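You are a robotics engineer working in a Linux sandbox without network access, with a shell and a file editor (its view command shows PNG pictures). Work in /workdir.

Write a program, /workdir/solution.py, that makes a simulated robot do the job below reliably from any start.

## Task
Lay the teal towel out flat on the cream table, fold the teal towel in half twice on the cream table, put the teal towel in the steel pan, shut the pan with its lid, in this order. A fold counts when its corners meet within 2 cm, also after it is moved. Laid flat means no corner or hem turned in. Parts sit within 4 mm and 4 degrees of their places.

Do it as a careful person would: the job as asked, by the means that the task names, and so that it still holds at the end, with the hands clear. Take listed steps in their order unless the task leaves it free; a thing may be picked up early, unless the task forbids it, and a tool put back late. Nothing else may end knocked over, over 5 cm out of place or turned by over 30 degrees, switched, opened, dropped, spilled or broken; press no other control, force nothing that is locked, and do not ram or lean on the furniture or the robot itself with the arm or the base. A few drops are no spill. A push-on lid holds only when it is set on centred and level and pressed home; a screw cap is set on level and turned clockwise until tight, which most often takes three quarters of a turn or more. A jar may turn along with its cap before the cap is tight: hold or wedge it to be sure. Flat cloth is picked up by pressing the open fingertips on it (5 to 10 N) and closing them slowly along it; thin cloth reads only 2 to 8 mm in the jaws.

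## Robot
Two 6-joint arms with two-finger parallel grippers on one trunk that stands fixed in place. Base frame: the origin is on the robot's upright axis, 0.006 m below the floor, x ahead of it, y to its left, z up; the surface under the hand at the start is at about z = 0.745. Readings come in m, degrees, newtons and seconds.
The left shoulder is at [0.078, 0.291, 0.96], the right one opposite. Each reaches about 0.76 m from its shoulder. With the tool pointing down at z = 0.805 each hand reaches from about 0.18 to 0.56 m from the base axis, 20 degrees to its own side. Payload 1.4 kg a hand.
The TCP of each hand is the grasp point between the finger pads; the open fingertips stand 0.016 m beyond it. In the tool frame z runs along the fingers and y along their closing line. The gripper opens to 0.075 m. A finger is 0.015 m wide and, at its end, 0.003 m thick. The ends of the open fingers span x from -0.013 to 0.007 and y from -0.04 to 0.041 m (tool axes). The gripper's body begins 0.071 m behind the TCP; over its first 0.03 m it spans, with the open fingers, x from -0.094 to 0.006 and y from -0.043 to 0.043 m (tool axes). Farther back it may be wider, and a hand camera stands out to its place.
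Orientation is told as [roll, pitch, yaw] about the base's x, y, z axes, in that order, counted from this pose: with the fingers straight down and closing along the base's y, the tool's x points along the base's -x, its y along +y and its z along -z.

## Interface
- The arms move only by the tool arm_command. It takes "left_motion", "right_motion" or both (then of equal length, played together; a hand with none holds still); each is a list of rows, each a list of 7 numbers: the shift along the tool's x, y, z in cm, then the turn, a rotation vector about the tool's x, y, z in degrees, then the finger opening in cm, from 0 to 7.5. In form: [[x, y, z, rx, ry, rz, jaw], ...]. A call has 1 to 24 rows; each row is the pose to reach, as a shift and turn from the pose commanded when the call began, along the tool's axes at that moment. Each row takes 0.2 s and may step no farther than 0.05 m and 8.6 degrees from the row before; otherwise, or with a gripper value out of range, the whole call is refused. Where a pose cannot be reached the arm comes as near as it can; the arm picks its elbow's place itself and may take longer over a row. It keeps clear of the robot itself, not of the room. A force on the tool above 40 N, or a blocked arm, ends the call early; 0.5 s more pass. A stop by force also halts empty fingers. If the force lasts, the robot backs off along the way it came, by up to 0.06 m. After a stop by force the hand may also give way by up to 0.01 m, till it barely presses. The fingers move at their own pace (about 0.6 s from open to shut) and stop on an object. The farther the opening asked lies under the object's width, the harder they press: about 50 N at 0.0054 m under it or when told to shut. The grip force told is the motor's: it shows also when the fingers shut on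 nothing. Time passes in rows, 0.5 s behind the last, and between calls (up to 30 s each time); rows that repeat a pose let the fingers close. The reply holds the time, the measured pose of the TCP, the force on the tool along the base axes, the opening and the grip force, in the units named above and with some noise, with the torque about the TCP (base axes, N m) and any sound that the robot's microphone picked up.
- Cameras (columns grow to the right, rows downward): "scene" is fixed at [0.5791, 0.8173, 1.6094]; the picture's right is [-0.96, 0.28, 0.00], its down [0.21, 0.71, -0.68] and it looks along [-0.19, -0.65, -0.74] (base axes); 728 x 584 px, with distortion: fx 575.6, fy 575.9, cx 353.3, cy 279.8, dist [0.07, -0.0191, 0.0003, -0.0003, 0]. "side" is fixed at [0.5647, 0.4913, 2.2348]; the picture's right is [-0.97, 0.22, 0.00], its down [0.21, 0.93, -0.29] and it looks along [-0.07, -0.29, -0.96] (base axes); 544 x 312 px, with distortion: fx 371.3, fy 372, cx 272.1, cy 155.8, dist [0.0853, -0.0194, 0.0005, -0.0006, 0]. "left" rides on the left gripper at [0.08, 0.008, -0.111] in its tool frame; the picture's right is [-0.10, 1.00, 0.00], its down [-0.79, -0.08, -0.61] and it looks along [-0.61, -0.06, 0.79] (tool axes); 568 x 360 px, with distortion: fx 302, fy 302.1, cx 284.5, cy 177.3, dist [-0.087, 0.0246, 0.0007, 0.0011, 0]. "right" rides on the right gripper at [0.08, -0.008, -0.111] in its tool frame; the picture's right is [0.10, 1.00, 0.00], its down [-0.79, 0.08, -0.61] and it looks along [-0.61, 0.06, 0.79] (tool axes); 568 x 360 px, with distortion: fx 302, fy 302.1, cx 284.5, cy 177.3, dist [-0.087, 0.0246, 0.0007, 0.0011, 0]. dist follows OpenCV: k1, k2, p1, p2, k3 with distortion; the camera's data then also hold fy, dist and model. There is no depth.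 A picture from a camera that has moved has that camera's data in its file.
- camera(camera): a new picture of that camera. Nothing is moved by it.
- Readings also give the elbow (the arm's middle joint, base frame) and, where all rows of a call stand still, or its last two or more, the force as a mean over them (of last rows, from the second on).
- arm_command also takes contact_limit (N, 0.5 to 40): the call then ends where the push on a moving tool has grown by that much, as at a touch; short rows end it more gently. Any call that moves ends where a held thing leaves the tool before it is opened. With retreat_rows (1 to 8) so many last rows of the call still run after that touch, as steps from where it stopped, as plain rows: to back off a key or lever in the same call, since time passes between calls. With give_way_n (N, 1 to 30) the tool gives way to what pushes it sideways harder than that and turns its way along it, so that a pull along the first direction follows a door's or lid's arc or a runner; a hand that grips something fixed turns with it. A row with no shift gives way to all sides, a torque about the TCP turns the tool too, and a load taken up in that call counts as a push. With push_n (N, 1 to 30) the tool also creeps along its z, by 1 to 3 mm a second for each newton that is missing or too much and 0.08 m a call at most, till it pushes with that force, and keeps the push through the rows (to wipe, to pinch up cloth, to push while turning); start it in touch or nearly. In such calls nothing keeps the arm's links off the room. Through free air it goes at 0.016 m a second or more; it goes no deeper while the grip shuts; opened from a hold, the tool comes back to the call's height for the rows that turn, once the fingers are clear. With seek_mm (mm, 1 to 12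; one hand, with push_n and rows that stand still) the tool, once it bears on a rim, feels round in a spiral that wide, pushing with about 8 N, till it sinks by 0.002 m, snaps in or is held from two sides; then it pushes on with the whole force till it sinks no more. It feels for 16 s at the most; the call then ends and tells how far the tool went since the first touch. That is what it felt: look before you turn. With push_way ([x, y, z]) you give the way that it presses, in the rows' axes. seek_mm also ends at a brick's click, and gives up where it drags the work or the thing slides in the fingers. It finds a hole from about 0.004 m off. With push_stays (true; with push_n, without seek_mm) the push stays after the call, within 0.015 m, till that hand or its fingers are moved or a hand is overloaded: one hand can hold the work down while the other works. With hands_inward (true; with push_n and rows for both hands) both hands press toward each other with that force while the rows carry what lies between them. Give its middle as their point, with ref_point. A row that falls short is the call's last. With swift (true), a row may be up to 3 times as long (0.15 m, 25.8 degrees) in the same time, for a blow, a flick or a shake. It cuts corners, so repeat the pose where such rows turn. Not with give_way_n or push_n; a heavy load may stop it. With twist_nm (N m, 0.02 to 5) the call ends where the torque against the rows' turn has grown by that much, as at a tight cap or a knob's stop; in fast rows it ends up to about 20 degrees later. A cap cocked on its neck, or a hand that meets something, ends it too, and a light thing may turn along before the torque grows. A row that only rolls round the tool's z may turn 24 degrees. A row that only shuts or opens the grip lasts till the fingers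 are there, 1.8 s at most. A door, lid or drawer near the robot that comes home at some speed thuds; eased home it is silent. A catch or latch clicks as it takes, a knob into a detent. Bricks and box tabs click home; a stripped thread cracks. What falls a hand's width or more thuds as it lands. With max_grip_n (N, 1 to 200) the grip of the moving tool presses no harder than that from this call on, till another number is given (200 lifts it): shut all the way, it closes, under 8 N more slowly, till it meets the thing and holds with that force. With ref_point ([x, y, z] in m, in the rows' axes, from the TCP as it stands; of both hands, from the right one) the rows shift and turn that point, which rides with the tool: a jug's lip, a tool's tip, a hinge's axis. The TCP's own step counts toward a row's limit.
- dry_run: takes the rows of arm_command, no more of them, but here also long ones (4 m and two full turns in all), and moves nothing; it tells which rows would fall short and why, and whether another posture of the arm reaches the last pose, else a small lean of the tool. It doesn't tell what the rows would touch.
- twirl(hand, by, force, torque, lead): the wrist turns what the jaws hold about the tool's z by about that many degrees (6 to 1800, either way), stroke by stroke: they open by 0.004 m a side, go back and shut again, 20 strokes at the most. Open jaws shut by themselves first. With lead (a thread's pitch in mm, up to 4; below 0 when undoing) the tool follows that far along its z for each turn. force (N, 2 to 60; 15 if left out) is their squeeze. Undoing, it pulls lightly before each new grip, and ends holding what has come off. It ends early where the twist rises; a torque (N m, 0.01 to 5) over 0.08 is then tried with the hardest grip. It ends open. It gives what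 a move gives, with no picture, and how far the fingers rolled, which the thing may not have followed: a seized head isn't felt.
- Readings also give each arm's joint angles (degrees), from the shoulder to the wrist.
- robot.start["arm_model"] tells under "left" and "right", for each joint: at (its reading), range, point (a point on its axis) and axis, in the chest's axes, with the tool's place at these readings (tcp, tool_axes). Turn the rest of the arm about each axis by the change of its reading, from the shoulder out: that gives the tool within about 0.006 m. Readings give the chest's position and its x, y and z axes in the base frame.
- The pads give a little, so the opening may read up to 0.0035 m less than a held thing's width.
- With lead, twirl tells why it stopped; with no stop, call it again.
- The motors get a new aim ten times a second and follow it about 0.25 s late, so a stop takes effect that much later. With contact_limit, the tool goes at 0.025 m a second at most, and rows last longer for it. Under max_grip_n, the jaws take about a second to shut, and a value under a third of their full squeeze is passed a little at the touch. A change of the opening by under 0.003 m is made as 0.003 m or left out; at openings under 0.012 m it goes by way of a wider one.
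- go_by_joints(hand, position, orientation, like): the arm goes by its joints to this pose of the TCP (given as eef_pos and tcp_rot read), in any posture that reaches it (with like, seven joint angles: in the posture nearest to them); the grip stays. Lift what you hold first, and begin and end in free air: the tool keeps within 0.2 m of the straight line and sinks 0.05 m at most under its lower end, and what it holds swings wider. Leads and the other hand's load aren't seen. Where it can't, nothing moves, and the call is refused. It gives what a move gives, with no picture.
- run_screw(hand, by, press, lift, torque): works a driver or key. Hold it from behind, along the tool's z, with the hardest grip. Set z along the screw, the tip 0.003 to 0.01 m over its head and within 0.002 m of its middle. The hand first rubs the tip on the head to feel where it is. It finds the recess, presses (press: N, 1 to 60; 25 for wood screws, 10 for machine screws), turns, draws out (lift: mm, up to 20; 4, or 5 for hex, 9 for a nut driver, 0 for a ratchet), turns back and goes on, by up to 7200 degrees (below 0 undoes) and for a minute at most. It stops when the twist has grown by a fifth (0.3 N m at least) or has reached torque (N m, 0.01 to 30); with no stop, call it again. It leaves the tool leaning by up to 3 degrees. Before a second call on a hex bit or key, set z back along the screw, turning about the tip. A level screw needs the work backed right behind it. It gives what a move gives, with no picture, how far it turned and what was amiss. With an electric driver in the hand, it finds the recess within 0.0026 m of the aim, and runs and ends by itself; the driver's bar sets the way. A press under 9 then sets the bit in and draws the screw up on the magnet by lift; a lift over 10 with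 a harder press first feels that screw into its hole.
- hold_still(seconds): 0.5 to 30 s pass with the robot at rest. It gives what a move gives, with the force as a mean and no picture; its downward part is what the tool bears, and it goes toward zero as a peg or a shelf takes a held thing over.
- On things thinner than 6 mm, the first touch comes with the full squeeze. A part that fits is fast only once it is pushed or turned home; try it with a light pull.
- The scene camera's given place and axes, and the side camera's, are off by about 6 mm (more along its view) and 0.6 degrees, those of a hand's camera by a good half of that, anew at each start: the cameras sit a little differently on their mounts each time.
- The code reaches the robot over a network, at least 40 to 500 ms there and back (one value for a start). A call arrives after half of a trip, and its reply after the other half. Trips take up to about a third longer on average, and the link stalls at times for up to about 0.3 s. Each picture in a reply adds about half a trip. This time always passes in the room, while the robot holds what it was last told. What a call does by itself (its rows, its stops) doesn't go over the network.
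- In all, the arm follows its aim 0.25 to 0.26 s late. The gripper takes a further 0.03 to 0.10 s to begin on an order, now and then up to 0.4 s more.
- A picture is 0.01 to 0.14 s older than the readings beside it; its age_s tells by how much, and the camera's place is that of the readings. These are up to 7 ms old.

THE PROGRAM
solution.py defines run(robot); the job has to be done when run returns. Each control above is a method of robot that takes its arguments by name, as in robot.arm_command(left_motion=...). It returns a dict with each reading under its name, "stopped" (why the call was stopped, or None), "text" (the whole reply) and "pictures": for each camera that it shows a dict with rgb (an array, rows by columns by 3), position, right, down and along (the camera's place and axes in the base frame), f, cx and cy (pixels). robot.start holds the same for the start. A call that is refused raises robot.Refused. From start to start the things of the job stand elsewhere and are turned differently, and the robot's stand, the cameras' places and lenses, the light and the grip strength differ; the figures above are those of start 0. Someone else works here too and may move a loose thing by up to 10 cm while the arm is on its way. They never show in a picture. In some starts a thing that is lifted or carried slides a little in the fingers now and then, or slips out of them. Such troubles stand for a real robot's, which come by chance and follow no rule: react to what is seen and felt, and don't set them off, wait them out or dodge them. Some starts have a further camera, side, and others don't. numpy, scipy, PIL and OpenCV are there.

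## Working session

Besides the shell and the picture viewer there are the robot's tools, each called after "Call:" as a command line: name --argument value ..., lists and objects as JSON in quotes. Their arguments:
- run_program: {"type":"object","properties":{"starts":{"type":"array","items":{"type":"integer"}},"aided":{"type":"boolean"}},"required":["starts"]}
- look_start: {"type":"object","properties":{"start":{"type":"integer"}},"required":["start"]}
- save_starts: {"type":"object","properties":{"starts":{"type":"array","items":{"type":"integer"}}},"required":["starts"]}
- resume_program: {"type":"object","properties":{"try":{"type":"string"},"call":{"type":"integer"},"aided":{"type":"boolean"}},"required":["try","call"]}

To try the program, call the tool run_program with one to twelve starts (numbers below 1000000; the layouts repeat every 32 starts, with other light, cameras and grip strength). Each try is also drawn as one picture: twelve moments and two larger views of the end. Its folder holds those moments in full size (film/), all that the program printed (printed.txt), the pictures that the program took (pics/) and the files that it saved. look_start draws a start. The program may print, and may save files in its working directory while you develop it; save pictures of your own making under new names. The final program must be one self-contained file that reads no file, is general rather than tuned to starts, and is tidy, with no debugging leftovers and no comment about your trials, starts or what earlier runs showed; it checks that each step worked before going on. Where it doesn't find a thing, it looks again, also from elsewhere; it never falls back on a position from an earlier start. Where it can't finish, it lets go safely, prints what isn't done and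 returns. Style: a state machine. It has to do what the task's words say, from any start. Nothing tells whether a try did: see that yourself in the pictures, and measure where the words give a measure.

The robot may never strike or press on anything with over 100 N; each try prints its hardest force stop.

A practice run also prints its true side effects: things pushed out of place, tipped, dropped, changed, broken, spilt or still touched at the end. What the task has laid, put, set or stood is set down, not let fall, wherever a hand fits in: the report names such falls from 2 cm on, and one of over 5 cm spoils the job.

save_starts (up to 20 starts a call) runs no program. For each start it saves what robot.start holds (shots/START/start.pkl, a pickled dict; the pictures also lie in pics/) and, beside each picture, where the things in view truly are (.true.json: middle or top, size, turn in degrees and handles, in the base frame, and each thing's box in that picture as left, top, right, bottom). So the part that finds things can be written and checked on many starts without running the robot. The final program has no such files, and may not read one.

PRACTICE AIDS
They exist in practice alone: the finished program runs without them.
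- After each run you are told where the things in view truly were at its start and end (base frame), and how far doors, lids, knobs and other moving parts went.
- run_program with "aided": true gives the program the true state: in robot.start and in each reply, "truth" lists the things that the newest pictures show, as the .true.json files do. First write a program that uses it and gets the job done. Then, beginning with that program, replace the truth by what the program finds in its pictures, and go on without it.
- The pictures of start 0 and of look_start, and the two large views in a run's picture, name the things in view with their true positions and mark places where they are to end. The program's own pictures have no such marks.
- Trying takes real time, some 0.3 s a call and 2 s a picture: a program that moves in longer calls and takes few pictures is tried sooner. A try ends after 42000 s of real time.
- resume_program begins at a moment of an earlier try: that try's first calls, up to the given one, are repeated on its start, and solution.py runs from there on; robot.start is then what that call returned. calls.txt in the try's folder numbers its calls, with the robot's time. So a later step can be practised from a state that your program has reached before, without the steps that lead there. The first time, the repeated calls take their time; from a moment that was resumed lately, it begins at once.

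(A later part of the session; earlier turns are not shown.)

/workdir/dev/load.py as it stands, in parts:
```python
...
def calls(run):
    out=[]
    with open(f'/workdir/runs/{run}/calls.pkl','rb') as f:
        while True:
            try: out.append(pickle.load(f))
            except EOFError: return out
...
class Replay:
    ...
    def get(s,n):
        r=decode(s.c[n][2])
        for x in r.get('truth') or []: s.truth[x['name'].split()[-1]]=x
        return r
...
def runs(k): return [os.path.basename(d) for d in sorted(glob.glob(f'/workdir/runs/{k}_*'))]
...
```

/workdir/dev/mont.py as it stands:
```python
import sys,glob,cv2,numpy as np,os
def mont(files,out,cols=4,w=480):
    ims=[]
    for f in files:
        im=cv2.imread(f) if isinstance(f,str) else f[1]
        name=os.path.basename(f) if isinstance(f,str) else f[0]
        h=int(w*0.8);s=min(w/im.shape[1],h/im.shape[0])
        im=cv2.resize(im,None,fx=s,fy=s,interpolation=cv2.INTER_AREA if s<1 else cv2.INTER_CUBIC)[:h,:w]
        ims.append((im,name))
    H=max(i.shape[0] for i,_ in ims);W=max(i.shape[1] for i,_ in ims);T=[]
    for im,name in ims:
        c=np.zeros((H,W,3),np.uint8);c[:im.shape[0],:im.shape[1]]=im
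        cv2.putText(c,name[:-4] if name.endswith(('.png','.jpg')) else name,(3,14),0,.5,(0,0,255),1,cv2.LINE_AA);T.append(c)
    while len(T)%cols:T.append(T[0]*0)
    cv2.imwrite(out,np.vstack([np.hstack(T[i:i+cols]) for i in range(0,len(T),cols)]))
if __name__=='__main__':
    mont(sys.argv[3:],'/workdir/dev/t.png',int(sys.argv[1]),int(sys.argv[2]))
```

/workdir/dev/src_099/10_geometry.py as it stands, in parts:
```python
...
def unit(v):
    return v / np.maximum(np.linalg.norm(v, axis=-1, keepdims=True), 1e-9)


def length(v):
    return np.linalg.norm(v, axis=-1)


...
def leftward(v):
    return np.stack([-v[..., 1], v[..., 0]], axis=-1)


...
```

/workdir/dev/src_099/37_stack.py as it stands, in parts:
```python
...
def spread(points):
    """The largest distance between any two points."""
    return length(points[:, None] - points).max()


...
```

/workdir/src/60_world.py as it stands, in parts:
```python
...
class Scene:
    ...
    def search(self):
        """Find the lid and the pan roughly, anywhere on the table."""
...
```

```bash
cd /workdir && cat dev/t89.py && python dev/t89.py 110 2>&1 | cut -c1-260 | head -40; cat dev/z_lib.py dev/z6.py; cat dev/snap.sh
```

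```text
exec(open('/workdir/dev/load.py').read())
# stow squeezes: corners (aside, out) from the fingertips' middle before, and (aside,out,z) after
M=lambda v:','.join(map(str,np.round(np.asarray(v)*1000).astype(int)))
for k in sys.argv[1:]:
 for run in runs(k):
    R=None
    for n in logs(run,'took o'):
        job,R=job_at(run,n,R);b=job.body;z=job.scene.table_z
        T=lambda i:next((np.array(x['own_corners']) for x in R.c[i][2].get('truth') or [] if 'towel' in x['name']),None)
        hand='left' if R.c[n-1][2]['left_opening']<.03 else 'right'
        P=[i for i in range(n-8,n) if 'push_n' in R.c[i][1]];o=[]
        for i in P+[n-1]:
            b.readings=R.c[i][2];p=b.pose(hand);t=b.tip(hand);C=T(i)
            if i==P[0]: k2=np.argsort(C[:,2]);ax=np.c_[p.axes[:,1],p.axes[:,0]*np.sign((C.mean(0)-t)@p.axes[:,0]),UP];t0=t;pre=' '.join(M(v[:2]) for v in (C[k2]-t)@ax);f=np.sign(ax[:,1]@-p.axes[:,0])
            o.append(f"{M(np.r_[((t-t0)@ax)[1],t[2]-z])}F{b.readings[hand+'_wrist_force'][2]:.0f}r{p.axes[2,1]/DEG:.0f}")
        print(f"{run[9:]:2} {n:4} {hand[0]}{f:+.0f} l{p.axes[2,0]/DEG:.0f} o{b.opening(hand)*1000:4.1f}",*o[:-1],'|',pre,'|',' '.join(M(v) for v in (T(n)[k2]-t)@ax))
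43  333 r+1 l1 o 8.4 0,0F3r0 -1,0F-0r-0 -1,-1F11r-0 | 1,16 9,19 -5,19 13,11 | 0,14,1 2,15,5 0,15,6 0,3,33
43  365 r-1 l0 o12.5 0,0F5r-0 1,-1F12r0 | -3,13 -8,16 4,20 -15,12 | -5,10,2 2,13,15 3,14,32 -6,5,26
43  615 r+1 l0 o 6.8 0,0F4r0 -1,-1F12r-0 | 7,13 2,10 -3,18 16,11 | 0,11,1 1,5,6 2,12,10 3,3,23
43  645 r+1 l0 o10.3 0,0F4r1 -1,-1F12r-0 | 7,14 9,10 -4,19 12,12 | 1,17,2 4,13,7 1,18,8 4,5,21
43  677 r-1 l1 o12.2 0,1F3r-1 0,-1F12r0 | -3,17 -4,14 5,18 -10,13 | 2,17,0 -5,12,11 1,12,9 -6,5,33
43  711 r-1 l15 o16.7 0,5F7r0 2,7F2r-0 0,4F11r-0 | -4,19 17,9 29,20 19,19 | -3,19,13 7,19,8 6,21,20 3,15,45
56  266 r+1 l1 o 5.5 0,0F3r0 -1,1F1r-1 0,-2F9r-0 | -9,6 -10,6 -7,11 9,-1 | -6,2,0 -6,0,5 -5,-11,29 -1,-15,17
56  300 r-1 l1 o11.8 0,0F3r-1 1,1F0r0 2,-2F11r0 | 10,18 9,18 -12,14 5,26 | 7,18,1 5,16,11 -1,9,23 5,23,31
56  335 r-1 l20 o15.5 0,6F5r-0 1,3F12r-4 | -21,12 -6,12 -9,19 2,28 | 4,7,-13 4,20,29 -9,21,33 -6,33,43
56  363 r-1 l11 o15.5 0,2F3r0 0,0F11r0 | -15,17 17,14 0,19 10,27 | 4,14,3 3,16,35 -7,17,45 -3,27,54
56  593 r+1 l0 o 5.5 0,-1F3r0 -1,-4F11r-0 | 1,10 6,13 -6,20 9,12 | -3,7,2 -3,9,6 -2,14,21 -4,-4,38
56  627 r-1 l1 o12.0 0,-1F3r-1 2,0F1r0 2,-3F10r0 | 8,19 6,21 2,30 -9,20 | 0,18,4 3,20,8 -1,25,21 -2,10,34
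56  662 r-1 l11 o16.0 0,3F4r-0 3,4F-0r0 0,1F11r0 | -15,1 -11,6 -4,21 -4,17 | -2,-7,-9 5,2,5 3,19,14 -7,17,48
57  375 r-1 l-15 o 8.6 0,4F4r-0 0,4F0r0 0,3F9r0 | 8,13 -1,17 -3,20 -18,8 | 0,11,-3 2,12,2 -1,14,9 -3,-1,16
57  409 r+1 l0 o11.8 0,3F5r-0 2,2F13r-0 | 6,-9 -159,111 7,-16 -4,-7 | 6,-6,5 -160,107,-15 5,-18,21 -2,-5,30
58  433 r+1 l-0 o 6.2 0,1F3r0 -1,2F0r1 -1,2F-0r1 1,-1F10r1 | -3,7 -5,8 -2,17 -5,1 | -2,3,1 -2,3,7 -2,12,14 -1,-4,38
59  309 r-1 l-10 o 8.6 0,6F3r-1 1,4F12r1 | -2,21 9,12 10,17 3,11 | 0,18,-2 0,8,2 0,9,22 -1,2,28
59  342 r-1 l0 o16.9 0,4F5r0 1,3F14r-1 | -8,14 -1,10 9,24 5,19 | -6,18,11 0,12,22 6,23,27 2,15,46
60  336 l+1 l0 o 6.1 0,1F4r0 2,-1F11r-0 | -7,8 -1,18 4,12 7,0 | -2,1,4 0,8,10 1,3,20 1,-9,25
60  368 l+1 l0 o 5.6 0,1F2r0 2,-1F10r-0 | -7,7 -2,16 1,12 10,1 | -1,3,1 -1,6,12 1,1,17 2,-12,21
61  320 l+1 l1 o 4.8 0,-1F5r0 1,-2F12r-0 | -12,11 -4,15 -2,18 7,7 | -4,5,2 -3,9,8 -3,10,13 -3,-6,29
61  352 l+1 l0 o 5.8 0,-1F3r0 1,-2F12r-0 | -6,10 -8,13 -3,16 9,5 | -3,8,2 -2,11,13 -4,11,16 -4,-5,33
62  277 l+1 l0 o 5.9 0,-1F4r-0 -2,0F0r-1 -1,0F-1r-1 1,-2F10r-1 | -5,8 1,11 0,16 17,5 | 0,4,2 1,5,8 1,8,21 2,-11,23
62  309 l+1 l1 o 8.9 0,0F3r-0 1,-2F12r-1 | 3,13 5,15 -2,16 17,7 | 2,12,3 2,13,9 -2,13,22 2,-3,23
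62  647 r-1 l-10 o 6.7 0,3F4r-0 2,2F12r0 | 3,13 -1,16 0,19 2,5 | 1,9,-7 0,4,17 -2,2,31 3,-3,38
62  682 r+1 l0 o13.3 0,4F4r0 -3,4F-0r-1 0,3F14r-0 | -158,96 2,-21 0,-23 5,-19 | -147,93,-13 4,-20,21 3,-21,32 7,-17,45
63  296 r-1 l-0 o11.1 0,0F3r-0 1,-3F12r1 | 4,16 -4,21 7,26 -7,18 | 1,13,6 -1,17,11 5,5,35 -2,8,33
63  331 r+1 l1 o11.7 0,2F5r0 -2,2F-0r-1 -1,0F12r-1 | -161,120 3,-18 28,-5 8,-9 | -156,122,-16 -2,-15,11 9,-14,32 -2,-4,49
63  358 r+1 l0 o12.0 0,2F4r0 -1,0F12r-1 | -159,121 -2,-21 26,-19 11,-15 | -157,120,-12 1,-23,24 8,-24,33 -3,-7,62
63  807 r+1 l-10 o 8.7 0,1F4r0 -2,-2F12r0 | 4,-23 -2,-23 7,-24 -127,81 | 4,-15,8 0,-18,10 0,-14,30 -120,66,6
64  295 r-1 l-14 o 8.8 0,2F4r-0 2,3F0r1 2,0F11r1 | 1,15 -5,17 9,15 4,4 | -3,16,1 -4,16,8 0,14,8 0,-1,22
64  329 r-1 l1 o13.6 0,3F5r-0 2,3F0r1 2,2F11r1 | 1,15 -7,11 -1,11 8,5 | 0,12,7 4,13,26 -3,9,43 4,1,45
MAX_T=9000;STOP_AT=('recover','fetch_lid','grab','stow','unfold')
def nudge(job,hand,spot,shift,force=3,h=.006,jaw=.01,tr=lambda t:None):
    body,H=job.body,job.hands;grip=H.grip_pose(hand,spot,bearing(spot-SHOULDER[hand][:2]))
    body.go_to(hand,grip.shifted(UP*(h+.04)),jaw);body.sink(hand,grip,jaw,(h+.02,h+.008,h))
    push=dict(push_n=force,push_way=(-grip.axes[2]).tolist()) if force else {}
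    if force: body.play({hand:[(None,jaw)]*3},**push)
    start=body.tip(hand);z0=start[2]-job.scene.table_z
    for _ in range(2):
        miss=at_height(shift-(body.tip(hand)-start)[:2],0);a=body.aimed_pose(hand)
        body.play({hand:[(a.shifted(miss*s),jaw) for s in (.25,.5,.75,1)]},**push)
    went=body.tip(hand)-start
    H.ease_off(hand,grip.p[2]+h+.04,jaw)
    return f"f{force} z{z0*1000:.0f} went {mm(went)}"
def pairs(job,out,side,k):
    c=true_corners()[k];return np.c_[c[:,:2]@side,c[:,:2]@out,c[:,2]-job.scene.table_z]
def trial(job,hand,out,side,n,inset,shift,**kw):
    job.body.look('scene');c=true_corners();k=np.argsort(-c[:,:2]@out)[:n];k=k[np.argsort(c[k,2])];a=pairs(job,out,side,k)
    t=nudge(job,hand,c[k[-1],:2]-inset[0]*side-inset[1]*out,shift[0]*side+shift[1]*out,**kw);job.body.look(hand);b=pairs(job,out,side,k)
    f=lambda m:' '.join(','.join(map(str,v)) for v in mm(m))
    print(f"~{ROBOT.n} in{mm(inset)} sh{mm(shift)} {t} | moved {f((b-a)[:,:2])} | now {f(b-np.r_[b[0,:2],0])} G{spread(b[:,:2])*1000:.0f}")
def scoop(job,hand,out,side,tilt,force,deep=.025,rows=10,fc=.048,n=2,close=False,lean=0,jaw=JAW_OPEN,pic=False):
    b,H,z=job.body,job.hands,job.scene.table_z;g=EndGrip(hand,int(np.sign(np.cross(np.r_[side,0],np.r_[out,0])[2])),lean*DEG,0)
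    b.look('scene');c=true_corners();k=np.argsort(-c[:,:2]@out)[:n];k=k[np.argsort(c[k,2])];a=pairs(job,out,side,k);edge=c[k,:2].mean(0)-fc*side
    P=lambda s,h=0,j=jaw,t=tilt:finger_pose(at_height(edge+out*s,z+h),g.axes(bearing(out),t),out,j)
    if not H.fits(hand,P(.012),jaw): print('~nofit',hand,tilt,b.reaches(hand,P(.012)));return
    b.go_to(hand,P(.012,.08),jaw);b.sink(hand,P(.012),jaw,(.025,.012,.005,0));push=dict(push_n=force or 2,push_way=(-P(0).axes[2]).tolist())
    b.play({hand:[(None,jaw)]*4},**push);off=b.aimed_pose(hand).p-P(.012).p
    def st():
        p=b.pose(hand);f=min((p.to_base(TIP+[0,s*(b.opening(hand)/2+.003),0]) for s in (1,-1)),key=lambda q:q[2]);F=np.array(b.readings[hand+'_wrist_force']);m=pairs(job,out,side,k)
        return f"| s{(f[:2]-edge)@out*1000:.0f} z{(f[2]-z)*1000:.0f} F{F[:2]@out:.0f},{F[2]:.0f} mv{mm((m-a)[:,1])} z{mm(m[:,2])}"
    o=st().split(' mv')[0];b.play({hand:[(P(s).shifted(off),jaw) for s in np.linspace(.012,-deep,rows+1)[1:]]},**(push if force else {}));o+=st()
    if pic: b.look(hand)
    if close:
        b.play({hand:[(P(-deep-.004*s,.025*s,jaw*(1-s)).shifted(off),jaw*(1-s)) for s in np.linspace(0,1,9)[1:]]},max_grip_n=40);b.wait(.5);p=b.pose(hand)
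        o+=st()+f" o{b.opening(hand)*1000:.1f} d{mm(-(true_corners()[k]-b.tip(hand))@p.axes[:,2])}"
        if pic: b.look(hand)
        b.play({hand:[(P(-deep*.5,.008+.017*s,.04*(1-s)),.04*(1-s)) for s in (1,.6,.3,0)]+[(P(.02,.008,.04),.04)]},.2)
    else: b.play({hand:[(P(-deep,.003),jaw),(P(.015,.003),jaw)]},.2)
    b.move({hand:[(P(.02,.08),jaw)]},.5);b.look(hand)
    print(f"~{ROBOT.n} {hand[0]} t{tilt} f{force}",o.replace(', ',','),'after',mm((pairs(job,out,side,k)-a)[:,1]))
def bite(job,hand,tag,way,fc=.048,force=6):
    b,H,z=job.body,job.hands,job.scene.table_z;end=int(SIDE[hand]);g=EndGrip(hand,end,0,0)
    b.look('scene');c=true_corners();o=np.argsort(-end*c[:,1]);k=o[:2][np.argsort(c[o[:2],2])];out=unit((c[o[:2]].mean(0)-c[o[2:]].mean(0))[:2]);side=-end*leftward(out)
    a=pairs(job,out,side,k);corner=c[k,:2].mean(0);spot=at_height(corner-fc*side,z)
    edge=H.hover(hand,tip_pose(spot,g.axes(bearing(out),0)),1.4*CLOTH).edge(out,spot[:2])
    W=np.vstack([way[0][:3]]+[np.linspace(p[:3],q[:3],q[3]+1)[1:] for p,q in zip(way,way[1:])])
    rows=[(finger_pose(at_height(edge+out*s/1e3,z),g.axes(bearing(out),t),out,j/1e3),j/1e3) for s,j,t in W];grip,jaw=rows[0]
    if not H.fits(hand,grip,jaw): print('~nofit');return
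    push=dict(push_way=(-grip.axes[2]).tolist(),max_grip_n=40)
    b.go_to(hand,grip.shifted(UP*.04),jaw);b.sink(hand,grip,jaw,(.025,.012,0));b.play({hand:[(None,jaw)]*4},push_n=force,**push);off=b.aimed_pose(hand).p-grip.p
    ok=b.play({hand:[(p.shifted(off),j) for p,j in rows[1:]]},push_n=force+6,**push);t=b.tip(hand)
    if not ok: b.play({hand:[(None,b.opening(hand)/2),(None,0),(None,0)]},push_n=force+6,**push)
    H.ease_off(hand,rows[-1][0].p[2]+.025);b.move({hand:[(b.aimed_pose(hand).shifted(at_height(out*.022,0)),0)]},.4);b.look(hand)
    c2=true_corners();d=-(c2[k]-b.tip(hand))@b.pose(hand).axes[:,2];op=b.opening(hand);dep=(edge+(c2-c)[o[2:],:2].mean(0)-b.tip(hand)[:2])@out
    H.drop_end(hand,out);b.look('scene');m=pairs(job,out,side,k)
    print(f"~{ROBOT.n} {hand[0]} {tag} {ok} was{mm(a[1]-a[0])} s{(t[:2]-edge)@out*1e3:.0f} z{(t[2]-z)*1e3:.0f} o{op*1e3:.1f} H{mm(d)} d{mm(dep)} now{mm(m[1]-m[0])}".replace(', ',','))
WAYS=dict(a=[(12,75,28),(-22,0,28,8)],b=[(12,38,28),(-7,34,28,3),(-17,0,28,5)],c=[(12,38,28),(-7,34,28,3),(-14,13,28,4),(-14,13,28,1),(-17,28,28,2),(-28,28,28,3),(-32,0,28,4)],
  d=[(12,44,20),(-7,42,20,3),(-20,0,20,6)],e=[(12,36,38),(-12,30,38,3),(-22,0,38,5)])
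def squeeze(job,hang=False):
    B,H,b=job.bundle,job.hands,job.body;place=job.laid;grip=min((g for h in HANDS for g in B.grips(h,job.end,place)),key=lambda g:abs(g.lean));hand=grip.hand;out=heading(grip.angle(place))
    b.look(hand);k=np.argsort(true_corners()[:,2])
    def st(o=None):
        c=true_corners()[k];d=c-(at_height(c.mean(0),place.p[2]) if o is None else o);return f"G{spread(c[:,:2])*1e3:.0f} "+' '.join(','.join(map(str,v)) for v in mm(np.c_[d[:,:2]@leftward(out),d[:,:2]@out,d[:,2]]))
    o=st();job.laid=place=B.take(grip,place);o+=f" | o{b.opening(hand)*1e3:.1f} "+st(b.tip(hand))
    if hang:
        rows=np.vstack([B.LIFTING,(0,-.08,.28,0,10),(0,-.08,.2,0,10),B.LANDING[2:]])
        H.guide({hand:B.poses(grip,place,refined(rows))},.4);o+=f" o{b.opening(hand)*1e3:.1f}"
    B.let_go(hand);b.look(hand);print(f"~{ROBOT.n} {hand[0]}",o,'|',st())
Bundle.FULL=.003
def _f(self):
    for h in (0,0,1): squeeze(self,h)
    return State.STOW
def after(job,name,nxt):
    return _f(job) if name=='fold_again' and job.folds==2 else nxt
#!/bin/bash
# snap.sh RUN CALL : embed the job's state at that call
python3 - "$@" <<'P' > /workdir/dev/snap.py
import sys,pickle
f=open('/workdir/runs/%s/snaps.pkl'%sys.argv[1].replace('_','_start'),'rb');got=None
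while True:
    try:n,b=pickle.load(f)
    except EOFError:break
    if n==int(sys.argv[2]):got=b
assert got
print('SNAP=',repr(got))
P
```

```bash
cd /workdir && cat dev/load.py dev/job.py dev/harness.py | cut -c1-330; cat dev/f2.sh; ls runs | sed 's/_start.*//' | uniq -c | tail -22 | tr '\n' ' '
```

```text
import glob,pickle,json,sys,time
sys.path.insert(0,'/workdir/dev')
from mont import mont
for f in sorted(glob.glob('/workdir/src/*.py')): exec(compile(open(f).read(),f,'exec'))
np.set_printoptions(precision=3,suppress=True,linewidth=200)
SHOTS=sorted(int(f.split('/')[-1]) for f in glob.glob('/workdir/shots/*'))
def shot(s):
    d=pickle.load(open(f'/workdir/shots/{s}/start.pkl','rb'))
    t=json.load(open(f'/workdir/shots/{s}/pics/000_scene.true.json'))['things']
    return d,{x['name'].split()[-1]:x for x in t}
def rpose(d,h): return Pose(np.array(d[h+'_eef_pos']),Rotation.from_euler('xyz',d[h+'_tcp_rot'],degrees=True).as_matrix()@TOOL_DOWN)
def calls(run):
    out=[]
    with open(f'/workdir/runs/{run}/calls.pkl','rb') as f:
        while True:
            try: out.append(pickle.load(f))
            except EOFError: return out
def decode(r):
    r=dict(r);r['pictures']={k:dict(v,rgb=cv2.imdecode(v['rgb'],1)) for k,v in r['pictures'].items()};return r
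class Replay:
    class Refused(Exception):pass
    def __init__(s,run):
        s.c=calls(run);s.n=0;s.truth={};s.start=s.get(0)
    def get(s,n):
        r=decode(s.c[n][2])
        for x in r.get('truth') or []: s.truth[x['name'].split()[-1]]=x
        return r
    def __getattr__(s,name):
        def call(**kw):
            s.n+=1;assert s.c[s.n][0]==name,(s.n,name);return s.get(s.n)
        return call
def picture_at(R,b,n):
    k=n
    while 'left_eef_pos' not in R.c[k][2]:k-=1
    b.readings=R.c[k][2];R.n=n-1;p=b.look(R.c[n][1]['camera']);p.n=n;p.readings=b.readings;return p
import io,zlib,os,re
def snaps(run):
    out={}
    with open(f'/workdir/runs/{run}/snaps.pkl','rb') as f:
        while True:
            try:n,b=pickle.load(f);out[n]=b
            except EOFError:return out
class _U(pickle.Unpickler):
    def persistent_load(s,k): return s.R if k=='ROBOT' else globals()[k]
def job_at(run,n,R=None):
    S=snaps(run);k=max(x for x in S if x<=n);u=_U(io.BytesIO(zlib.decompress(S[k])));u.R=R or Replay(run);u.R.n=k;return u.load(),u.R
def runs(k): return [os.path.basename(d) for d in sorted(glob.glob(f'/workdir/runs/{k}_*'))]
def logs(run,word): return [int(m.group(1)) for m in re.finditer(r'^ *(\d+) (?:t\d+ )?'+word,open(f'/workdir/runs/{run}/log.txt').read(),re.M)]
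def pics(R,b,lo,hi): return [picture_at(R,b,n) for n in range(lo,hi+1) if R.c[n][0]=='camera']
dbg=dbg_lid=dbg_shape=dbg_end=lambda *a:None

# ======== job harness
import io as _io
JOB=None
def dbg(*a): print('    ',ROBOT.n,*[np.round(x,4).tolist() if isinstance(x,(np.ndarray,float)) else x for x in a])
def mm(v): return np.round(np.asarray(v,float)*1000).astype(int).tolist()
def true_corners(): return np.array(TRUTH['towel']['own_corners']) if 'towel' in TRUTH else np.zeros((4,3))
def truth_line():
    if 'towel' not in TRUTH: return ''
    c=true_corners()-UP*JOB.scene.table_z;d=length(c[:,None,:2]-c[None,:,:2])
    if d.max()<.08: JOB.z4=c[:,2];k=np.argsort(c[:,2]);return f"GAP {d.max()*1000:.0f} {mm(c[k]-np.r_[c[:,:2].mean(0),0])} at {mm(c[:,:2].mean(0))}"
    if max(d[1,2],d[0,3])<.06: return f"gaps {mm((c[1]-c[2])*np.sign(c[1,2]-c[2,2]))} {mm((c[0]-c[3])*np.sign(c[0,2]-c[3,2]))} at {mm(c[[1,0]])}"
    return f"open {TRUTH['towel']['lies_open']} {mm(c)}"
def err(name,place):
    if name not in TRUTH: return f"{name} {mm(place.p)} {place.yaw/DEG:.1f}"
    T=TRUTH[name];c=np.array(T.get('centre') or T['top']);h={'lid':.02,'pan':.03,'table':0}[name]
    return f"{name} err {mm(place.to_base([0,0,h])-c)} {wrap(place.yaw/DEG-T['yaw']-90*(name=='table'),180):.1f}"
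def dbg_lid(tag,place,share,guess): dbg(tag,err('lid',place),f"tilt {np.arccos(min(1,place.axes[2,2]))/DEG:.1f}/{TRUTH.get('lid',{}).get('tilt')} share {share:.2f} z {mm(place.p[2]-JOB.scene.table_z)} guess",err('lid',guess))
def dbg_shape(s): dbg('shape',mm(s.centre),f'yaw {s.yaw/DEG:.0f} area {s.outline.area:.3f}','size',mm(s.size),'w',mm(s.widths),'l',mm(s.lengths),'ang',[round(a/DEG) for a in s.angles.values()],'rag',mm(s.raggedness),'|',truth_line())
def dbg_end(tag,grip,place):
    o=f"o{JOB.body.opening(grip.hand)*1000:.1f}"
    if 'towel' not in TRUTH: return dbg(tag,o)
    ROBOT.camera(camera=grip.hand);c=place.from_base(true_corners())*[1,grip.end,1];c=c[np.argsort(c[:,2])];d=c-np.r_[c[:,:2].mean(0),0]
    dbg(tag,o,f"GAP {spread(d[:,:2])*1000:.0f}",mm(d),*([mm(place.from_base(np.array(TRUTH['towel']['corners']))*[1,grip.end,1]),mm(TRUTH['towel']['top_z']-place.p[2])] if tag=='off' else []))
def dbg_final():
    if 'lid' in TRUTH: L,P=TRUTH['lid'],TRUTH['pan'];dbg('LID',mm(np.array(L['centre'])-P['centre']),wrap(L['yaw']-P['yaw'],180),'tilt',L['tilt'],truth_line())
class _P(_pk.Pickler):
    def persistent_id(s,o):
        if o is ROBOT: return 'ROBOT'
        if isinstance(o,type) and globals().get(o.__name__) is o and o.__module__==Job.__module__: return o.__name__
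class _U(_pk.Unpickler):
    def persistent_load(s,k): return globals()[k]
def snapshot(job):
    import zlib
    for p in job.body.lenses.values(): p.rgb=p.hidden=None
    f=_io.BytesIO();o=job.shape and job.shape.outline
    if o: keep=o.grid,o.mask;o.grid=o.mask=None
    _P(f).dump(job)
    if o: o.grid,o.mask=keep
    with open('snaps.pkl','ab') as g: _pk.dump((ROBOT.n,zlib.compress(f.getvalue())),g)
def _wrap(name):
    fn=getattr(Job,name)
    def go(self):
        if name in globals().get('STOP_AT',()) or ROBOT.t>globals().get('MAX_T',1500): print(ROBOT.n,'stop at',name);snapshot(self);return State.DONE
        snapshot(self);print(ROBOT.n,f't{ROBOT.t:.0f}',name.upper(),[round(self.body.opening(h)*1000,1) for h in HANDS if self.body.jaw[h]<.002] or '')
        try: nxt=fn(self)
        except StepFailed as e:
            print('   FAILED at',ROBOT.n,' < '.join(f'{f.name}:{f.lineno}' for f in _tb.extract_tb(e.__traceback__)[:0:-1]));raise
        if 'after' in globals(): nxt=after(self,name,nxt)
        if name=='calibrate': dbg(*[err(n,p) for n,p in self.scene.places.items()],err('table',self.scene.table))
        if name=='clear_site': dbg('site',mm(self.site.p[:2]),round(self.site.yaw/DEG),'lid gap',mm(outside(self.site,TOWEL_HALF,border(self.scene.places['lid'].p,self.scene.places['lid'].yaw,OUTER_HALF)).min()))
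        if name in('grab','take_tail','take_flap','take_hem','unfold') and 'towel' in TRUTH:
            ROBOT.camera(camera='scene');dbg('held',*[(h[0],int(length(true_corners()-self.body.tip(h)).argmin()),mm(length(true_corners()-self.body.tip(h)).min())) for h in HANDS if self.body.holds(h)])
        return nxt
    setattr(Job,name,go)
_loc=Scene.locate
def _locate(self,name,pictures):
    old=self.places[name];ok=_loc(self,name,pictures);share=refine_place(pictures,name,self.places[name],(2,))[1];moved=length(old.p-self.places[name].p)
    if self.table is None: return ok
    if not ok or share<.7 or moved>.008 or pictures[0].name!='scene': dbg('locate',pictures[0].name,ok,f'{share:.2f} moved',mm(moved),err(name,self.places[name]))
    return ok
Scene.locate=_locate
@logged
def run(robot):
    global JOB
    for s in State:
        if hasattr(Job,s.name.lower()): _wrap(s.name.lower())
    if 'SNAP' in globals():
        import zlib
        JOB=_U(_io.BytesIO(zlib.decompress(SNAP))).load();JOB.body.wait(.5)
        if 'tweak' in globals(): tweak(JOB)
    else: JOB=Job(robot)
    JOB.run()

def dbg_rel(tag,v,seat):
    if 'lid' not in TRUTH: return dbg(tag,v)
    ROBOT.camera(camera='right');L,P=TRUTH['lid'],TRUTH['pan'];d=np.array(L['centre'])-P['centre']
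    dbg(tag,v,f"{mm(d@seat.axes)} {wrap(L['yaw']-P['yaw'],180):.0f} t{L['tilt']}")

def dbg_held(hand,out):
    if 'towel' not in TRUTH: return dbg('held2',JOB.body.opening(hand))
    c=true_corners()-JOB.body.tip(hand);ax=JOB.body.pose(hand).axes;k=np.argsort(length(c))
    if length(c[k[2]])>.1: k=k[:2];JOB.two=k[np.argsort(-c[k]@ax[:,2])]
    dbg('held2',f"o{JOB.body.opening(hand)*1000:.1f}",mm(-c[JOB.two]@ax))


def dbg_pair(corner,out,side,a,low):
    t=''
    if 'towel' in TRUTH:
        c=true_corners();c=c[np.argsort(length(c[:,:2]-corner))[:2]];c=c[np.argsort(c[:,2])][:,:2]-corner;t=mm(np.c_[c@side,c@out])
    dbg('pair',mm(a),low if low is None else mm(low),t)
def dbg_stack(v,shape,end,notch,low,crease):
    t=''
    if 'towel' in TRUTH:
        c=true_corners();c=c[np.argsort(c[:,2])][:,:2];d=c-c[:2].mean(0);t=f"true {mm(spread(c))} {mm(np.c_[d@shape.across,end*d@shape.along])}"
    dbg('stack',f"{mm(v)}n{mm(notch)}l{'-' if low is None else mm(low)}c{mm(crease)}",t)

def VARIANT(k=1): return round(abs(ROBOT.start['left_eef_pos'][0])*1e4)//k%2


# ======== development harness (not part of the final program)
import pickle as _pk, sys as _sys, time as _time, traceback as _tb
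np.set_printoptions(precision=3, suppress=True, linewidth=220)
TRUTH = {}
class Logged:
    def __init__(s, robot):
        s.r = robot; s.start = robot.start; s.Refused = robot.Refused; s.n = 0; s.t = 0
        s.f = open('calls.pkl', 'wb'); s.keep('start', {}, robot.start)
    def keep(s, name, kw, r):
        for x in r.get('truth') or []: TRUTH[x['name'].split()[-1]] = x
        s.t = r.get('t', s.t)
        c = dict(r); c['pictures'] = {k: dict(v, rgb=cv2.imencode('.png', v['rgb'])[1]) for k, v in r.get('pictures', {}).items()}
        _pk.dump((name, kw, c), s.f); s.f.flush()
        if r.get('stopped') and 'as was asked' not in r['stopped'] and not ('push_n' in kw and 'left the tool' in r['stopped']): print('   STOP', s.n, r['stopped'].split(';')[0][11:100])
        for k in r:
            if any(w in k for w in ('sound', 'short', 'heard', 'note')): print('   NOTE', s.n, k, r[k])
    def __getattr__(s, name):
        def call(**kw):
            s.n += 1; r = getattr(s.r, name)(**kw); s.keep(name, kw, r); return r
        return call
def logged(fn):
    def go(robot):
        global ROBOT
        out = _sys.stdout; _sys.stdout = open('log.txt', 'w', buffering=1); t0 = _time.time()
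        try:
            ROBOT = Logged(robot); fn(ROBOT)
        except Exception:
            _tb.print_exc(file=_sys.stdout); out.write(_tb.format_exc()[-300:])
        finally:
            print('real', round(_time.time() - t0), 'cpu', round(_time.process_time())); _sys.stdout = out
    return go
#!/bin/bash
# fold-2 details of runs
cd /workdir; for f in runs/$1_*/log.txt; do s=${f#*start}; s=${s%/*}; grep -E " (FOLD_AGAIN|took 2|held2|fold2)|GAP.* at " $f | awk '/FOLD_AGAIN/{if(l)print l; l="'$s' " $1; g=1; next} /took 2/{l=l " o" $4*1000} /held2/{l=l " H" $6 $9} /fold2/{l=l " " substr($3,1,1) " l" $4 " t" $5 " " $6 $7 " d" $9} /GAP/{if(g){sub(/.*GAP/,"GAP");sub(/ at .*/,"");l=l " " $0;g=0}} END{print l}' | sed 's/, /,/g; s/  */ /g; s/\],\[/|/g; s/\[//g; s/\]//g'; done
      1 089       1 090       1 091       1 092       1 093       1 094       1 095       1 096       1 097      12 098      12 099       1 100       1 101       1 102       1 103       1 104       1 105       1 106       1 107       1 108       1 109      12 110 
```

```bash
cd /workdir && cat > dev/t90.py <<'E'
exec(open('/workdir/dev/load.py').read())
# fold 2: offsets as (along out, across to hems). before: L3-L4, L2-L1; after: L3-L4, L2-L1, L4-L1
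M=lambda v:','.join('%3d'%x for x in np.round(np.asarray(v)*1000))
A=[]
for k in sys.argv[1:]:
 for run in runs(k):
    log=open(f'/workdir/runs/{run}/log.txt').read();c=None
    S=[(int(m[1]),m[2]) for m in re.finditer(r'^(\d+) t\d+ (\w+)',log,re.M)]
    for (n,a),(m,b) in zip(S,S[1:]):
        if a=='FOLD_AGAIN' and b=='INSPECT':
            c=c or calls(run)
            def T(i,d):
                while 1:
                    t=[np.array(x['own_corners']) for x in c[i][2].get('truth') or [] if 'towel' in x['name']]
                    if t: return t[0]
                    i+=d
            P,Q=T(n,-1),T(min(m+1,len(c)-1),-1);mv=np.argsort(length(P-Q));lo,up=mv[:2],mv[2:]
            l1,l2=lo[np.argsort(P[lo,2])];l4,l3=up[np.argsort(P[up,2])]
            out=unit((P[l1]-P[l4])[:2]);ac=leftward(out);ac*=np.sign(ac[0]);F=np.c_[out,ac];P,Q=P[:,:2]@F,Q[:,:2]@F
            r=[(P[l3]-P[l4])*[-1,1],P[l2]-P[l1],Q[l3]-Q[l4],Q[l2]-Q[l1],Q[l4]-Q[l1]]
            if spread(Q)<.04:A.append(np.ravel(r))
            print(f"{run[:4]+run[9:]:6} {n:4} {'LR'[int(out[1]>0)]}",M(r[0]),' ',M(r[1]),' >',*[M(x)+' ' for x in r[2:]],'G',M([spread(Q)]))
A=np.array(A);print(len(A),M(A.mean(0)),'sd',M(A.std(0)))
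E
python dev/t90.py 098 099 110 108 107 109; grep -h "~" runs/10[23]_*/log.txt | cut -c1-250
```

```text
098_33  206 R -447,  7   -448,  4  >  -5,  0   -5,  9   -5,  5  G  11
098_35  375 L   0, -5     1,  1  >  13, -6    0,  2   -8,  0  G  14
098_35  616 L   1,  2     0,  8  >  13,  5   -1,  8   -8, -5  G  15
098_36  304 R   1, -3     5,  0  >   0,  2  -12, -5   15,  1  G  29
098_37  523 L   1,  0   -10, -9  >  14, -2  -10, -9   -8,  2  G  18
098_38  337 R  -2,  6     5, -5  >   2,  7  -12, -5  -16, -6  G  17
098_39  401 R   2,  4     0, -3  >  -2,  4  -18, -1   -9,  2  G  18
098_40  243 L -46,444    46,442  >  -4,-10   -4,  5   -8, 16  G  18
098_40  527 L  -5,  9     4, -8  >  13, 11    3, -7   -7,-10  G  17
098_41  251 R   4,  1    -2,  9  >  -2,  1  -12,  8   -4,  5  G  14
098_42  392 R  -6,  2     7, -7  >   6,  3  -34,-21  -32,-16  G  40
098_43  239 R  -2, 12     3, -3  >   2, 11  -44,-25  -37,-28  G  50
098_43  440 R   0, 11     3, -4  >   0, 11  -38,-21  -33,-26  G  43
098_44  210 R  -4, 11     2,  4  >   4, 11  -10,  6  -10,  0  G  13
098_44  479 R   7,-13    -8,  1  >  -7,-11  -13,  1   -6,  8  G  13
099_34  285 R  -3,  3     3,-11  >   3,  3  -22, -5  -14, -4  G  23
099_34  617 R  -5,-13     1, -2  >   5,-12  -12, -3    0, -1  G  20
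099_39  569 R -444, -2   -448,-11  >  -1,  5  -22,-23  -20,-12  G  32
099_43  535 R   1,-10    -1,-10  >  -2, -9  -20, -6  -10, -8  G  21
099_45  542 L   7, -4    -8, -3  >  -7, -4  -15, -1  -16, -5  G  25
099_46  454 R -447,  5   -442,  7  > -15, -3  -21, 20  -23, 13  G  39
099_48  515 R   4,  6    -3,  4  >  -3,  7   -9, 10   -3,  7  G  15
099_49  255 R -449, -3   -439, 11  >   1, 19  -11, -8  -16,-19  G  25
099_49  471 L   0,  3     0, 10  >   9,  6    0, 10   -4,  8  G  15
099_49  875 L  -2,  4     1,  0  >  13,  9    2,  0   -7, -4  G  16
099_50  224 L   1, -2    -2,  4  >  -1, -3  -14,  4   -5,  2  G  15
099_51  713 R  -5,  2     5,  4  >   4,  2  -21, -3  -14,  3  G  21
099_53  368 L   2, -5    -1, -7  >  -1, -4  -14, -2   -3, -1  G  14
110_43  271 L 178,-410   -185,-404  >  14,  5   -7,-10   -8, -1  G  19
110_43  554 R   3, -8    -1, -7  >  -2, -6  -18, -8   -8, -4  G  20
110_55  236 R  -7,  7     3, -2  >  19, 11  -160,-91  -168,-95  G 193
110_56  202 R -444,  0   -444, -2  >  -2,  5  -19, -9  -18, -8  G  21
110_56  532 R  -1,  6     4, -7  >   1,  6  -16, -6   -4, -7  G  17
110_57  297 R  -3,  9     4, -2  >   3,  9  -19, -3  -19,-16  G  25
110_58  367 L  -1,  3     1,  7  >   1,  3  -14,  9   -6,  2  G  17
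110_59  224 R   2,-14     0, -3  >  -2,-13   -9, -1   -2,  7  G  13
110_60  251 R   3, 12     1,  5  >  -3, 11  -11,  7  -15, -4  G  19
110_61  266 R  -3,  7     1, -1  >   2,  8  -14,  2  -16,-11  G  19
110_62  214 R  -2,  5     2, -1  >   3,  6  -19, -4  -18,-13  G  22
110_62  562 R   2,  3    -2,  9  >  -1,  6  -11, 11   -6,  2  G  16
110_63  213 R   1,  9     3, -4  >   0,  9  -15, -4   -4, -8  G  16
110_63  723 R  -3,  4     4,  2  >   3,  4  -167,-23  -163,-23  G 169
110_64  209 L   1,  4    -1,  8  >  10,  2   -1,  8   -3, -5  G  14
109_34    1 R  -3,  3     3,-11  >   3,  4  -14,-12    1, -3  G  22
40 -53,  2,-59,  0,  2,  2,-12, -1, -9, -2 sd 152, 96,149, 95,  6,  7,  8,  9,  8,  8
~ 5 start low [3, -3, 7] at [451, 91, 1] up [-11, 3, 6] H [-258, -252] o75.0
~ 17 took low [3, -3, 7] at [451, 91, 1] up [-6, -6, 12] H [2, 9] o4.0
~ 19 taut low [3, -3, 7] at [457, 67, 1] up [-8, -3, 14] H [-3, 8] o4.0
~ 21 top low [3, -3, 7] at [464, -145, 1] up [-9, -10, 10] H [0, 11] o4.0
~ 23 (0.3, 0.21, -50) low [3, -3, 7] at [463, -168, 1] up [-7, -17, 2] H [-2, 13] o4.0
~ 25 (0.19, 0.3, -50) low [3, -3, 7] at [463, -168, 1] up [-10, -15, 0] H [-1, 12] o4.0
~ 27 (0.12, 0.36, -50) low [3, -2, 6] at [459, -162, 1] up [-14, -23, 0] H [-6, 19] o4.0
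~ 29 (0.29, 0.21, -50) low [3, -1, 6] at [461, -165, 1] up [-3, -22, -1] H [-4, 13] o4.0
~ 31 (0.07, 0.4, -50) low [-2, 5, 5] at [460, -156, 1] up [-21, -28, 5] H [-10, 23] o4.0
~ 33 (0.29, 0.21, -50) low [-1, 2, 6] at [466, -158, 1] up [-3, -21, 0] H [-5, 11] o4.0
~ 3 start low [-11, -3, 6] at [464, -354, 1] up [3, -3, 7] at [451, 91, 1] tip [321, 101, 235] o74.7
~ CornerGrip(hand='right', end=-1, facing=1, lean=0)
~ 19 took low [-5, 2, 6] at [474, -338, 1] up [-7, -11, 19] at [453, 86, 30] tip [431, 58, 21] o6.7
~ 22 (0.05, -0.04, 0.48, 20) low [1, 3, 34] at [356, 75, 64] up [-9, -3, 8] at [335, 41, 483] tip [330, 9, 471] o6.5
~ 24 (-0.04, -0.04, 0.48, 20) low [-3, 4, 35] at [342, 186, 73] up [-9, -4, 8] at [331, 124, 489] tip [330, 95, 476] o6.5
~ 27 (0.08, -0.02, 0.38, 40) low [20, -61, 5] at [318, 108, 6] up [-9, -7, 7] at [354, 9, 401] tip [353, -22, 385] o6.5
```

```bash
cd /workdir && python - <<'E'
s=open('dev/t90.py').read()
s=s.replace("l1,l2=lo[np.argsort(P[lo,2])];l4,l3=up[np.argsort(P[up,2])]","l1,l2,l3,l4=np.argsort(Q[:,2])\n            if spread(Q[:,:2])>.06: continue").replace("if spread(Q)<.04","if spread(Q)<.06")
open('dev/t90.py','w').write(s)
E
python dev/t90.py 098 099 110 109 | sed 's/  */ /g; s/, /,/g'
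```

```text
098_33 206 L -1,7 0,4 > 10,5 0,4 -5,-5 G 11
098_35 375 L 0,-5 1,1 > 13,-6 0,2 -8,0 G 14
098_35 616 L 1,2 0,8 > 13,5 -1,8 -8,-5 G 15
098_36 304 L 5,0 1,-3 > 12,-5 0,2 15,-1 G 29
098_37 523 L 1,0 -10,-9 > 14,-2 -10,-9 -8,2 G 18
098_38 337 L 5,-5 -2,6 > 12,-5 -2,7 -16,6 G 17
098_39 401 L 0,-3 2,4 > 18,-1 2,4 -9,-2 G 18
098_40 243 L 1,8 1,8 > 15,10 1,8 -4,-5 G 18
098_40 527 L -5,9 4,-8 > 13,11 3,-7 -7,-10 G 17
098_41 251 L -2,9 4,1 > 12,8 2,1 -4,-5 G 14
098_42 392 L 7,-7 -6,2 > 34,-21 -6,3 -32,16 G 40
098_43 239 L -3,3 -2,12 > -43,25 -2,11 7,3 G 50
098_43 440 L -3,4 0,11 > -37,21 0,11 5,5 G 43
098_44 210 L 2,4 -4,11 > 10,6 -4,11 -10,0 G 13
098_44 479 L -8,1 7,-13 > 13,1 7,-11 -6,-8 G 13
099_34 285 L 3,-11 -3,3 > 22,-5 -3,3 -14,4 G 23
099_34 617 L 1,-2 -5,-13 > 12,-3 -5,-12 0,1 G 20
099_39 569 L -2,-2 2,-11 > 21,-7 2,-11 -20,12 G 32
099_43 535 L -1,-10 1,-10 > 20,-6 2,-9 -10,8 G 21
099_45 542 R -8,-3 7,-4 > 15,-1 7,-4 -16,5 G 25
099_46 454 L 2,5 -3,7 > 38,10 -2,7 -23,-13 G 39
099_48 515 L -3,4 4,6 > 9,10 3,7 -3,-7 G 15
099_49 255 L 5,-3 5,-11 > 15,0 5,-11 -11,8 G 25
099_49 471 L 0,3 0,10 > 9,6 0,10 -4,8 G 15
099_49 875 L -2,4 1,0 > 13,9 2,0 -7,-4 G 16
099_50 224 R -2,4 1,-2 > 14,4 1,-3 -5,-2 G 15
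099_51 713 L 5,4 -5,2 > 21,-3 -4,2 -14,-3 G 21
099_53 368 R -1,-7 2,-5 > 14,-2 1,-4 -3,1 G 14
110_43 271 L 6,-2 -3,7 > 18,-7 -4,7 -12,3 G 19
110_43 554 L -1,-7 3,-8 > 18,-8 2,-6 -8,4 G 20
110_56 202 L 0,0 0,-2 > 20,-3 1,-1 -18,8 G 21
110_56 532 L 4,-7 -1,6 > 16,-6 -1,6 -4,7 G 17
110_57 297 L 4,-2 -3,9 > 19,-3 -3,9 -19,16 G 25
110_58 367 R 1,7 -1,3 > 14,9 -1,3 -6,-2 G 17
110_59 224 L 0,-3 2,-14 > 9,-1 2,-13 -2,-7 G 13
110_60 251 L 1,5 3,12 > 11,7 3,11 -15,4 G 19
110_61 266 L 1,-1 -3,7 > 14,2 -2,8 -16,11 G 19
110_62 214 L 2,-1 -2,5 > 19,-4 -3,6 -18,13 G 22
110_62 562 L -2,9 2,3 > 11,11 1,6 -6,-2 G 16
110_63 213 L 3,-4 1,9 > 15,-4 0,9 -4,8 G 16
110_64 209 L 1,4 -1,8 > 10,2 -1,8 -3,-5 G 14
109_34 1 L 3,-11 -3,3 > 14,-12 -3,4 1,3 G 22
42 0,0,0,1,13,1,0,2,-8,2 sd 3,5,3,8,13,8,3,7,8,7
```

```bash
cd /workdir && cat > dev/t91.py <<'E'
import re,sys,glob,numpy as np
# corner offsets (along, across) from L1 before and after each stow or tidy
M=lambda v:' '.join('%d,%d'%tuple(x) for x in v)
for k in sys.argv[1:]:
  for f in sorted(glob.glob(f'/workdir/runs/{k}_*/log.txt')):
    pre=g=None
    for l in open(f):
        if m:=re.search(r'stack .*true (\d+) (\[.*\])',l): pre=np.array(eval(m[2]))[:,::-1];G=m[1]
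        if m:=re.search(r"(\d+) (stow|tidy) CornerGrip\(hand='(.).*end=(-?1), facing=(-?1).*lean=(-?\d+)\)(.*)",l): g=f"{m[1]} {m[2][0]} {m[3]} e{m[4]} f{m[5]} l{m[6]} c{(m[7].split() or [''])[-1]}"
        if m:=re.search(r'took o([\d.]+)',l): o=m[1]
        if (m:=re.search(r'off o\S+ GAP (\d+) (\[\[.*?\]\])',l)) and g and pre is not None:
            q=np.array(eval(m[2]))[:,1::-1]
            if int(G)<40: print(f.split('/')[3].replace('start',''),g,'o'+o,G,'>',m[1],'|',M(pre[1:]-pre[0]),'|',M(q[1:]-q[0]))
            g=None;pre=q;G=m[1]
E
python dev/t91.py 09[3-9] 110 | sort -k3,3 -s; dev/f2.sh 110 | grep GAP | sed 's/GAP \([0-9]*\).*/G\1/' | cut -c1-120
```

```text
098_33 283 s r e-1 f-1 l-15 c20 o19.5 12 > 8 | -4,8 6,5 -6,2 | -4,7 3,2 -4,3
098_40 606 s r e-1 f-1 l0 c0 o18.4 15 > 35 | 10,-6 15,0 3,-8 | 21,-14 32,-11 26,-15
098_41 329 s r e-1 f-1 l-10 c10 o17.3 14 > 14 | 6,0 13,6 0,1 | 4,2 11,8 2,5
099_50 276 s r e1 f1 l0 c20 o15.0 15 > 17 | 2,-2 9,3 -4,-2 | -1,0 15,3 -2,1
110_43 352 s r e-1 f-1 l0 c0 o12.5 18 > 36 | -2,4 9,-1 -9,5 | -27,-17 -17,-17 -32,-18
110_43 664 s r e-1 f-1 l0 c0 o12.2 14 > 34 | -2,-2 6,-5 -7,-1 | 7,-25 18,-29 7,-18
110_56 286 s r e-1 f-1 l0 c0 o11.8 20 > 26 | 0,0 -17,10 2,8 | 11,-12 10,-12 23,-12
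110_56 613 s r e-1 f-1 l0 c0 o12.0 14 > 18 | 0,2 4,9 -9,11 | 1,2 17,5 14,0
110_57 361 s r e-1 f-1 l-15 c20 o8.6 23 > 210 | -4,8 -1,12 -19,14 | -202,30 6,5 -8,5
110_58 417 s r e1 f1 l0 c20 o6.2 17 > 262 | -2,2 7,7 -6,-3 | 2,-3 12,-10 -250,-4
110_59 295 s r e-1 f-1 l-10 c10 o8.6 13 > 17 | 4,-12 8,-9 -1,-8 | -3,-9 14,-10 8,-12
110_62 633 s r e-1 f-1 l-10 c10 o6.7 14 > 198 | 2,6 5,8 -3,-4 | 195,-34 195,-30 194,-35
110_63 283 s r e-1 f-1 l0 c0 o11.1 16 > 226 | 0,8 10,4 -5,8 | 213,-19 221,-45 210,-28
110_64 281 s r e-1 f-1 l-15 c20 o8.8 14 > 16 | -2,8 7,-3 -3,-5 | -8,4 -4,-1 -5,-11
110_43 319 t r e-1 f1 l0 c o8.4 19 > 18 | -4,8 6,-4 -12,3 | -1,6 9,-1 -8,7
110_43 602 t r e-1 f1 l0 c o6.8 20 > 18 | 2,-6 10,-4 -8,4 | -3,-1 11,-6 -5,2
110_43 632 t r e-1 f1 l0 c o10.3 18 > 14 | -2,-2 12,-5 -5,1 | -2,-2 5,-6 -7,0
110_43 698 t r e-1 f-1 l15 c o16.7 34 > 34 | 8,-24 20,-26 8,-16 | 8,-12 23,-24 13,-16
110_56 251 t r e-1 f1 l0 c o5.5 21 > 20 | 0,-2 2,5 -18,8 | -1,0 -18,9 1,8
110_56 321 t r e-1 f-1 l20 c o15.5 26 > 33 | 10,-12 9,-12 22,-13 | 17,-28 8,-13 20,-14
110_56 350 t r e-1 f-1 l10 c o15.5 33 > 41 | 18,-28 8,-13 20,-14 | 8,-18 16,-37 19,-17
110_56 580 t r e-1 f1 l0 c o5.5 17 > 14 | -2,6 12,2 -5,7 | 0,2 4,9 -8,10
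110_56 648 t r e-1 f-1 l10 c o16.0 18 > 40 | 2,2 17,6 14,1 | 19,-9 37,-7 36,-16
110_59 330 t r e-1 f-1 l0 c o16.9 17 > 17 | -2,-10 15,-9 9,-12 | 1,-9 16,-6 11,-6
110_60 322 t l e-1 f1 l0 c o6.1 19 > 19 | 2,12 -5,10 -15,4 | 4,10 -1,9 -15,8
110_60 355 t l e-1 f1 l0 c o5.6 19 > 18 | 4,10 -1,9 -15,7 | 4,8 -1,7 -14,6
110_61 307 t l e-1 f1 l0 c o4.8 19 > 19 | -2,8 -2,12 -16,10 | 4,0 2,5 -14,7
110_61 339 t l e-1 f1 l0 c o5.8 19 > 16 | 4,0 2,5 -14,6 | 3,3 6,0 -10,4
110_62 262 t l e-1 f1 l0 c o5.9 22 > 21 | -4,6 1,9 -18,13 | 1,2 7,-1 -13,4
110_62 296 t l e-1 f1 l0 c o8.9 21 > 16 | 2,2 7,-1 -13,5 | 1,2 7,-2 -9,-1
110_64 316 t r e-1 f-1 l0 c o13.6 16 > 12 | -8,4 -4,-1 -4,-11 | -3,8 -2,2 -11,-2
43 271 o4.2 H-5,4 l l6 t-10 456,-14 d10 H-13,-7 G19
43 554 o4.2 H-7,7 l l6 t-15 454,3 d10 H-14,-4 G20
56 202 o3.5 H-9,2 l l6 t-20 457,28 d11 H-14,0 G21
56 532 o4.3 H2,12 l l0 t-15 455,37 d10 H15,11 G17
57 297 o4.2 H1,15 l l0 t-40 458,172 d12 H-5,10 G25
58 367 o4.3 H0,9 r l0 t-30 457,-106 d10 H1,7 G17
59 224 o4 H0,12 l l0 t-40 471,150 d9 H8,12 G13
60 251 o4.1 H8,13 l l0 t-30 466,107 d14 H7,12 G19
61 266 o4.2 H-6,13 l l0 t-35 449,195 d12 H10,15 G19
62 214 o4.1 H-2,14 l l0 t-30 455,132 d14 H-1,11 G22
62 562 o4.1 H4,11 l l0 t-30 456,123 d10 H9,5 G16
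63 213 o4.2 H-1,15 l l0 t-30 454,127 d10 H5,12 G16
64 209 o4 H9,14 l l0 t-40 460,148 d14 H10,11 G14
```

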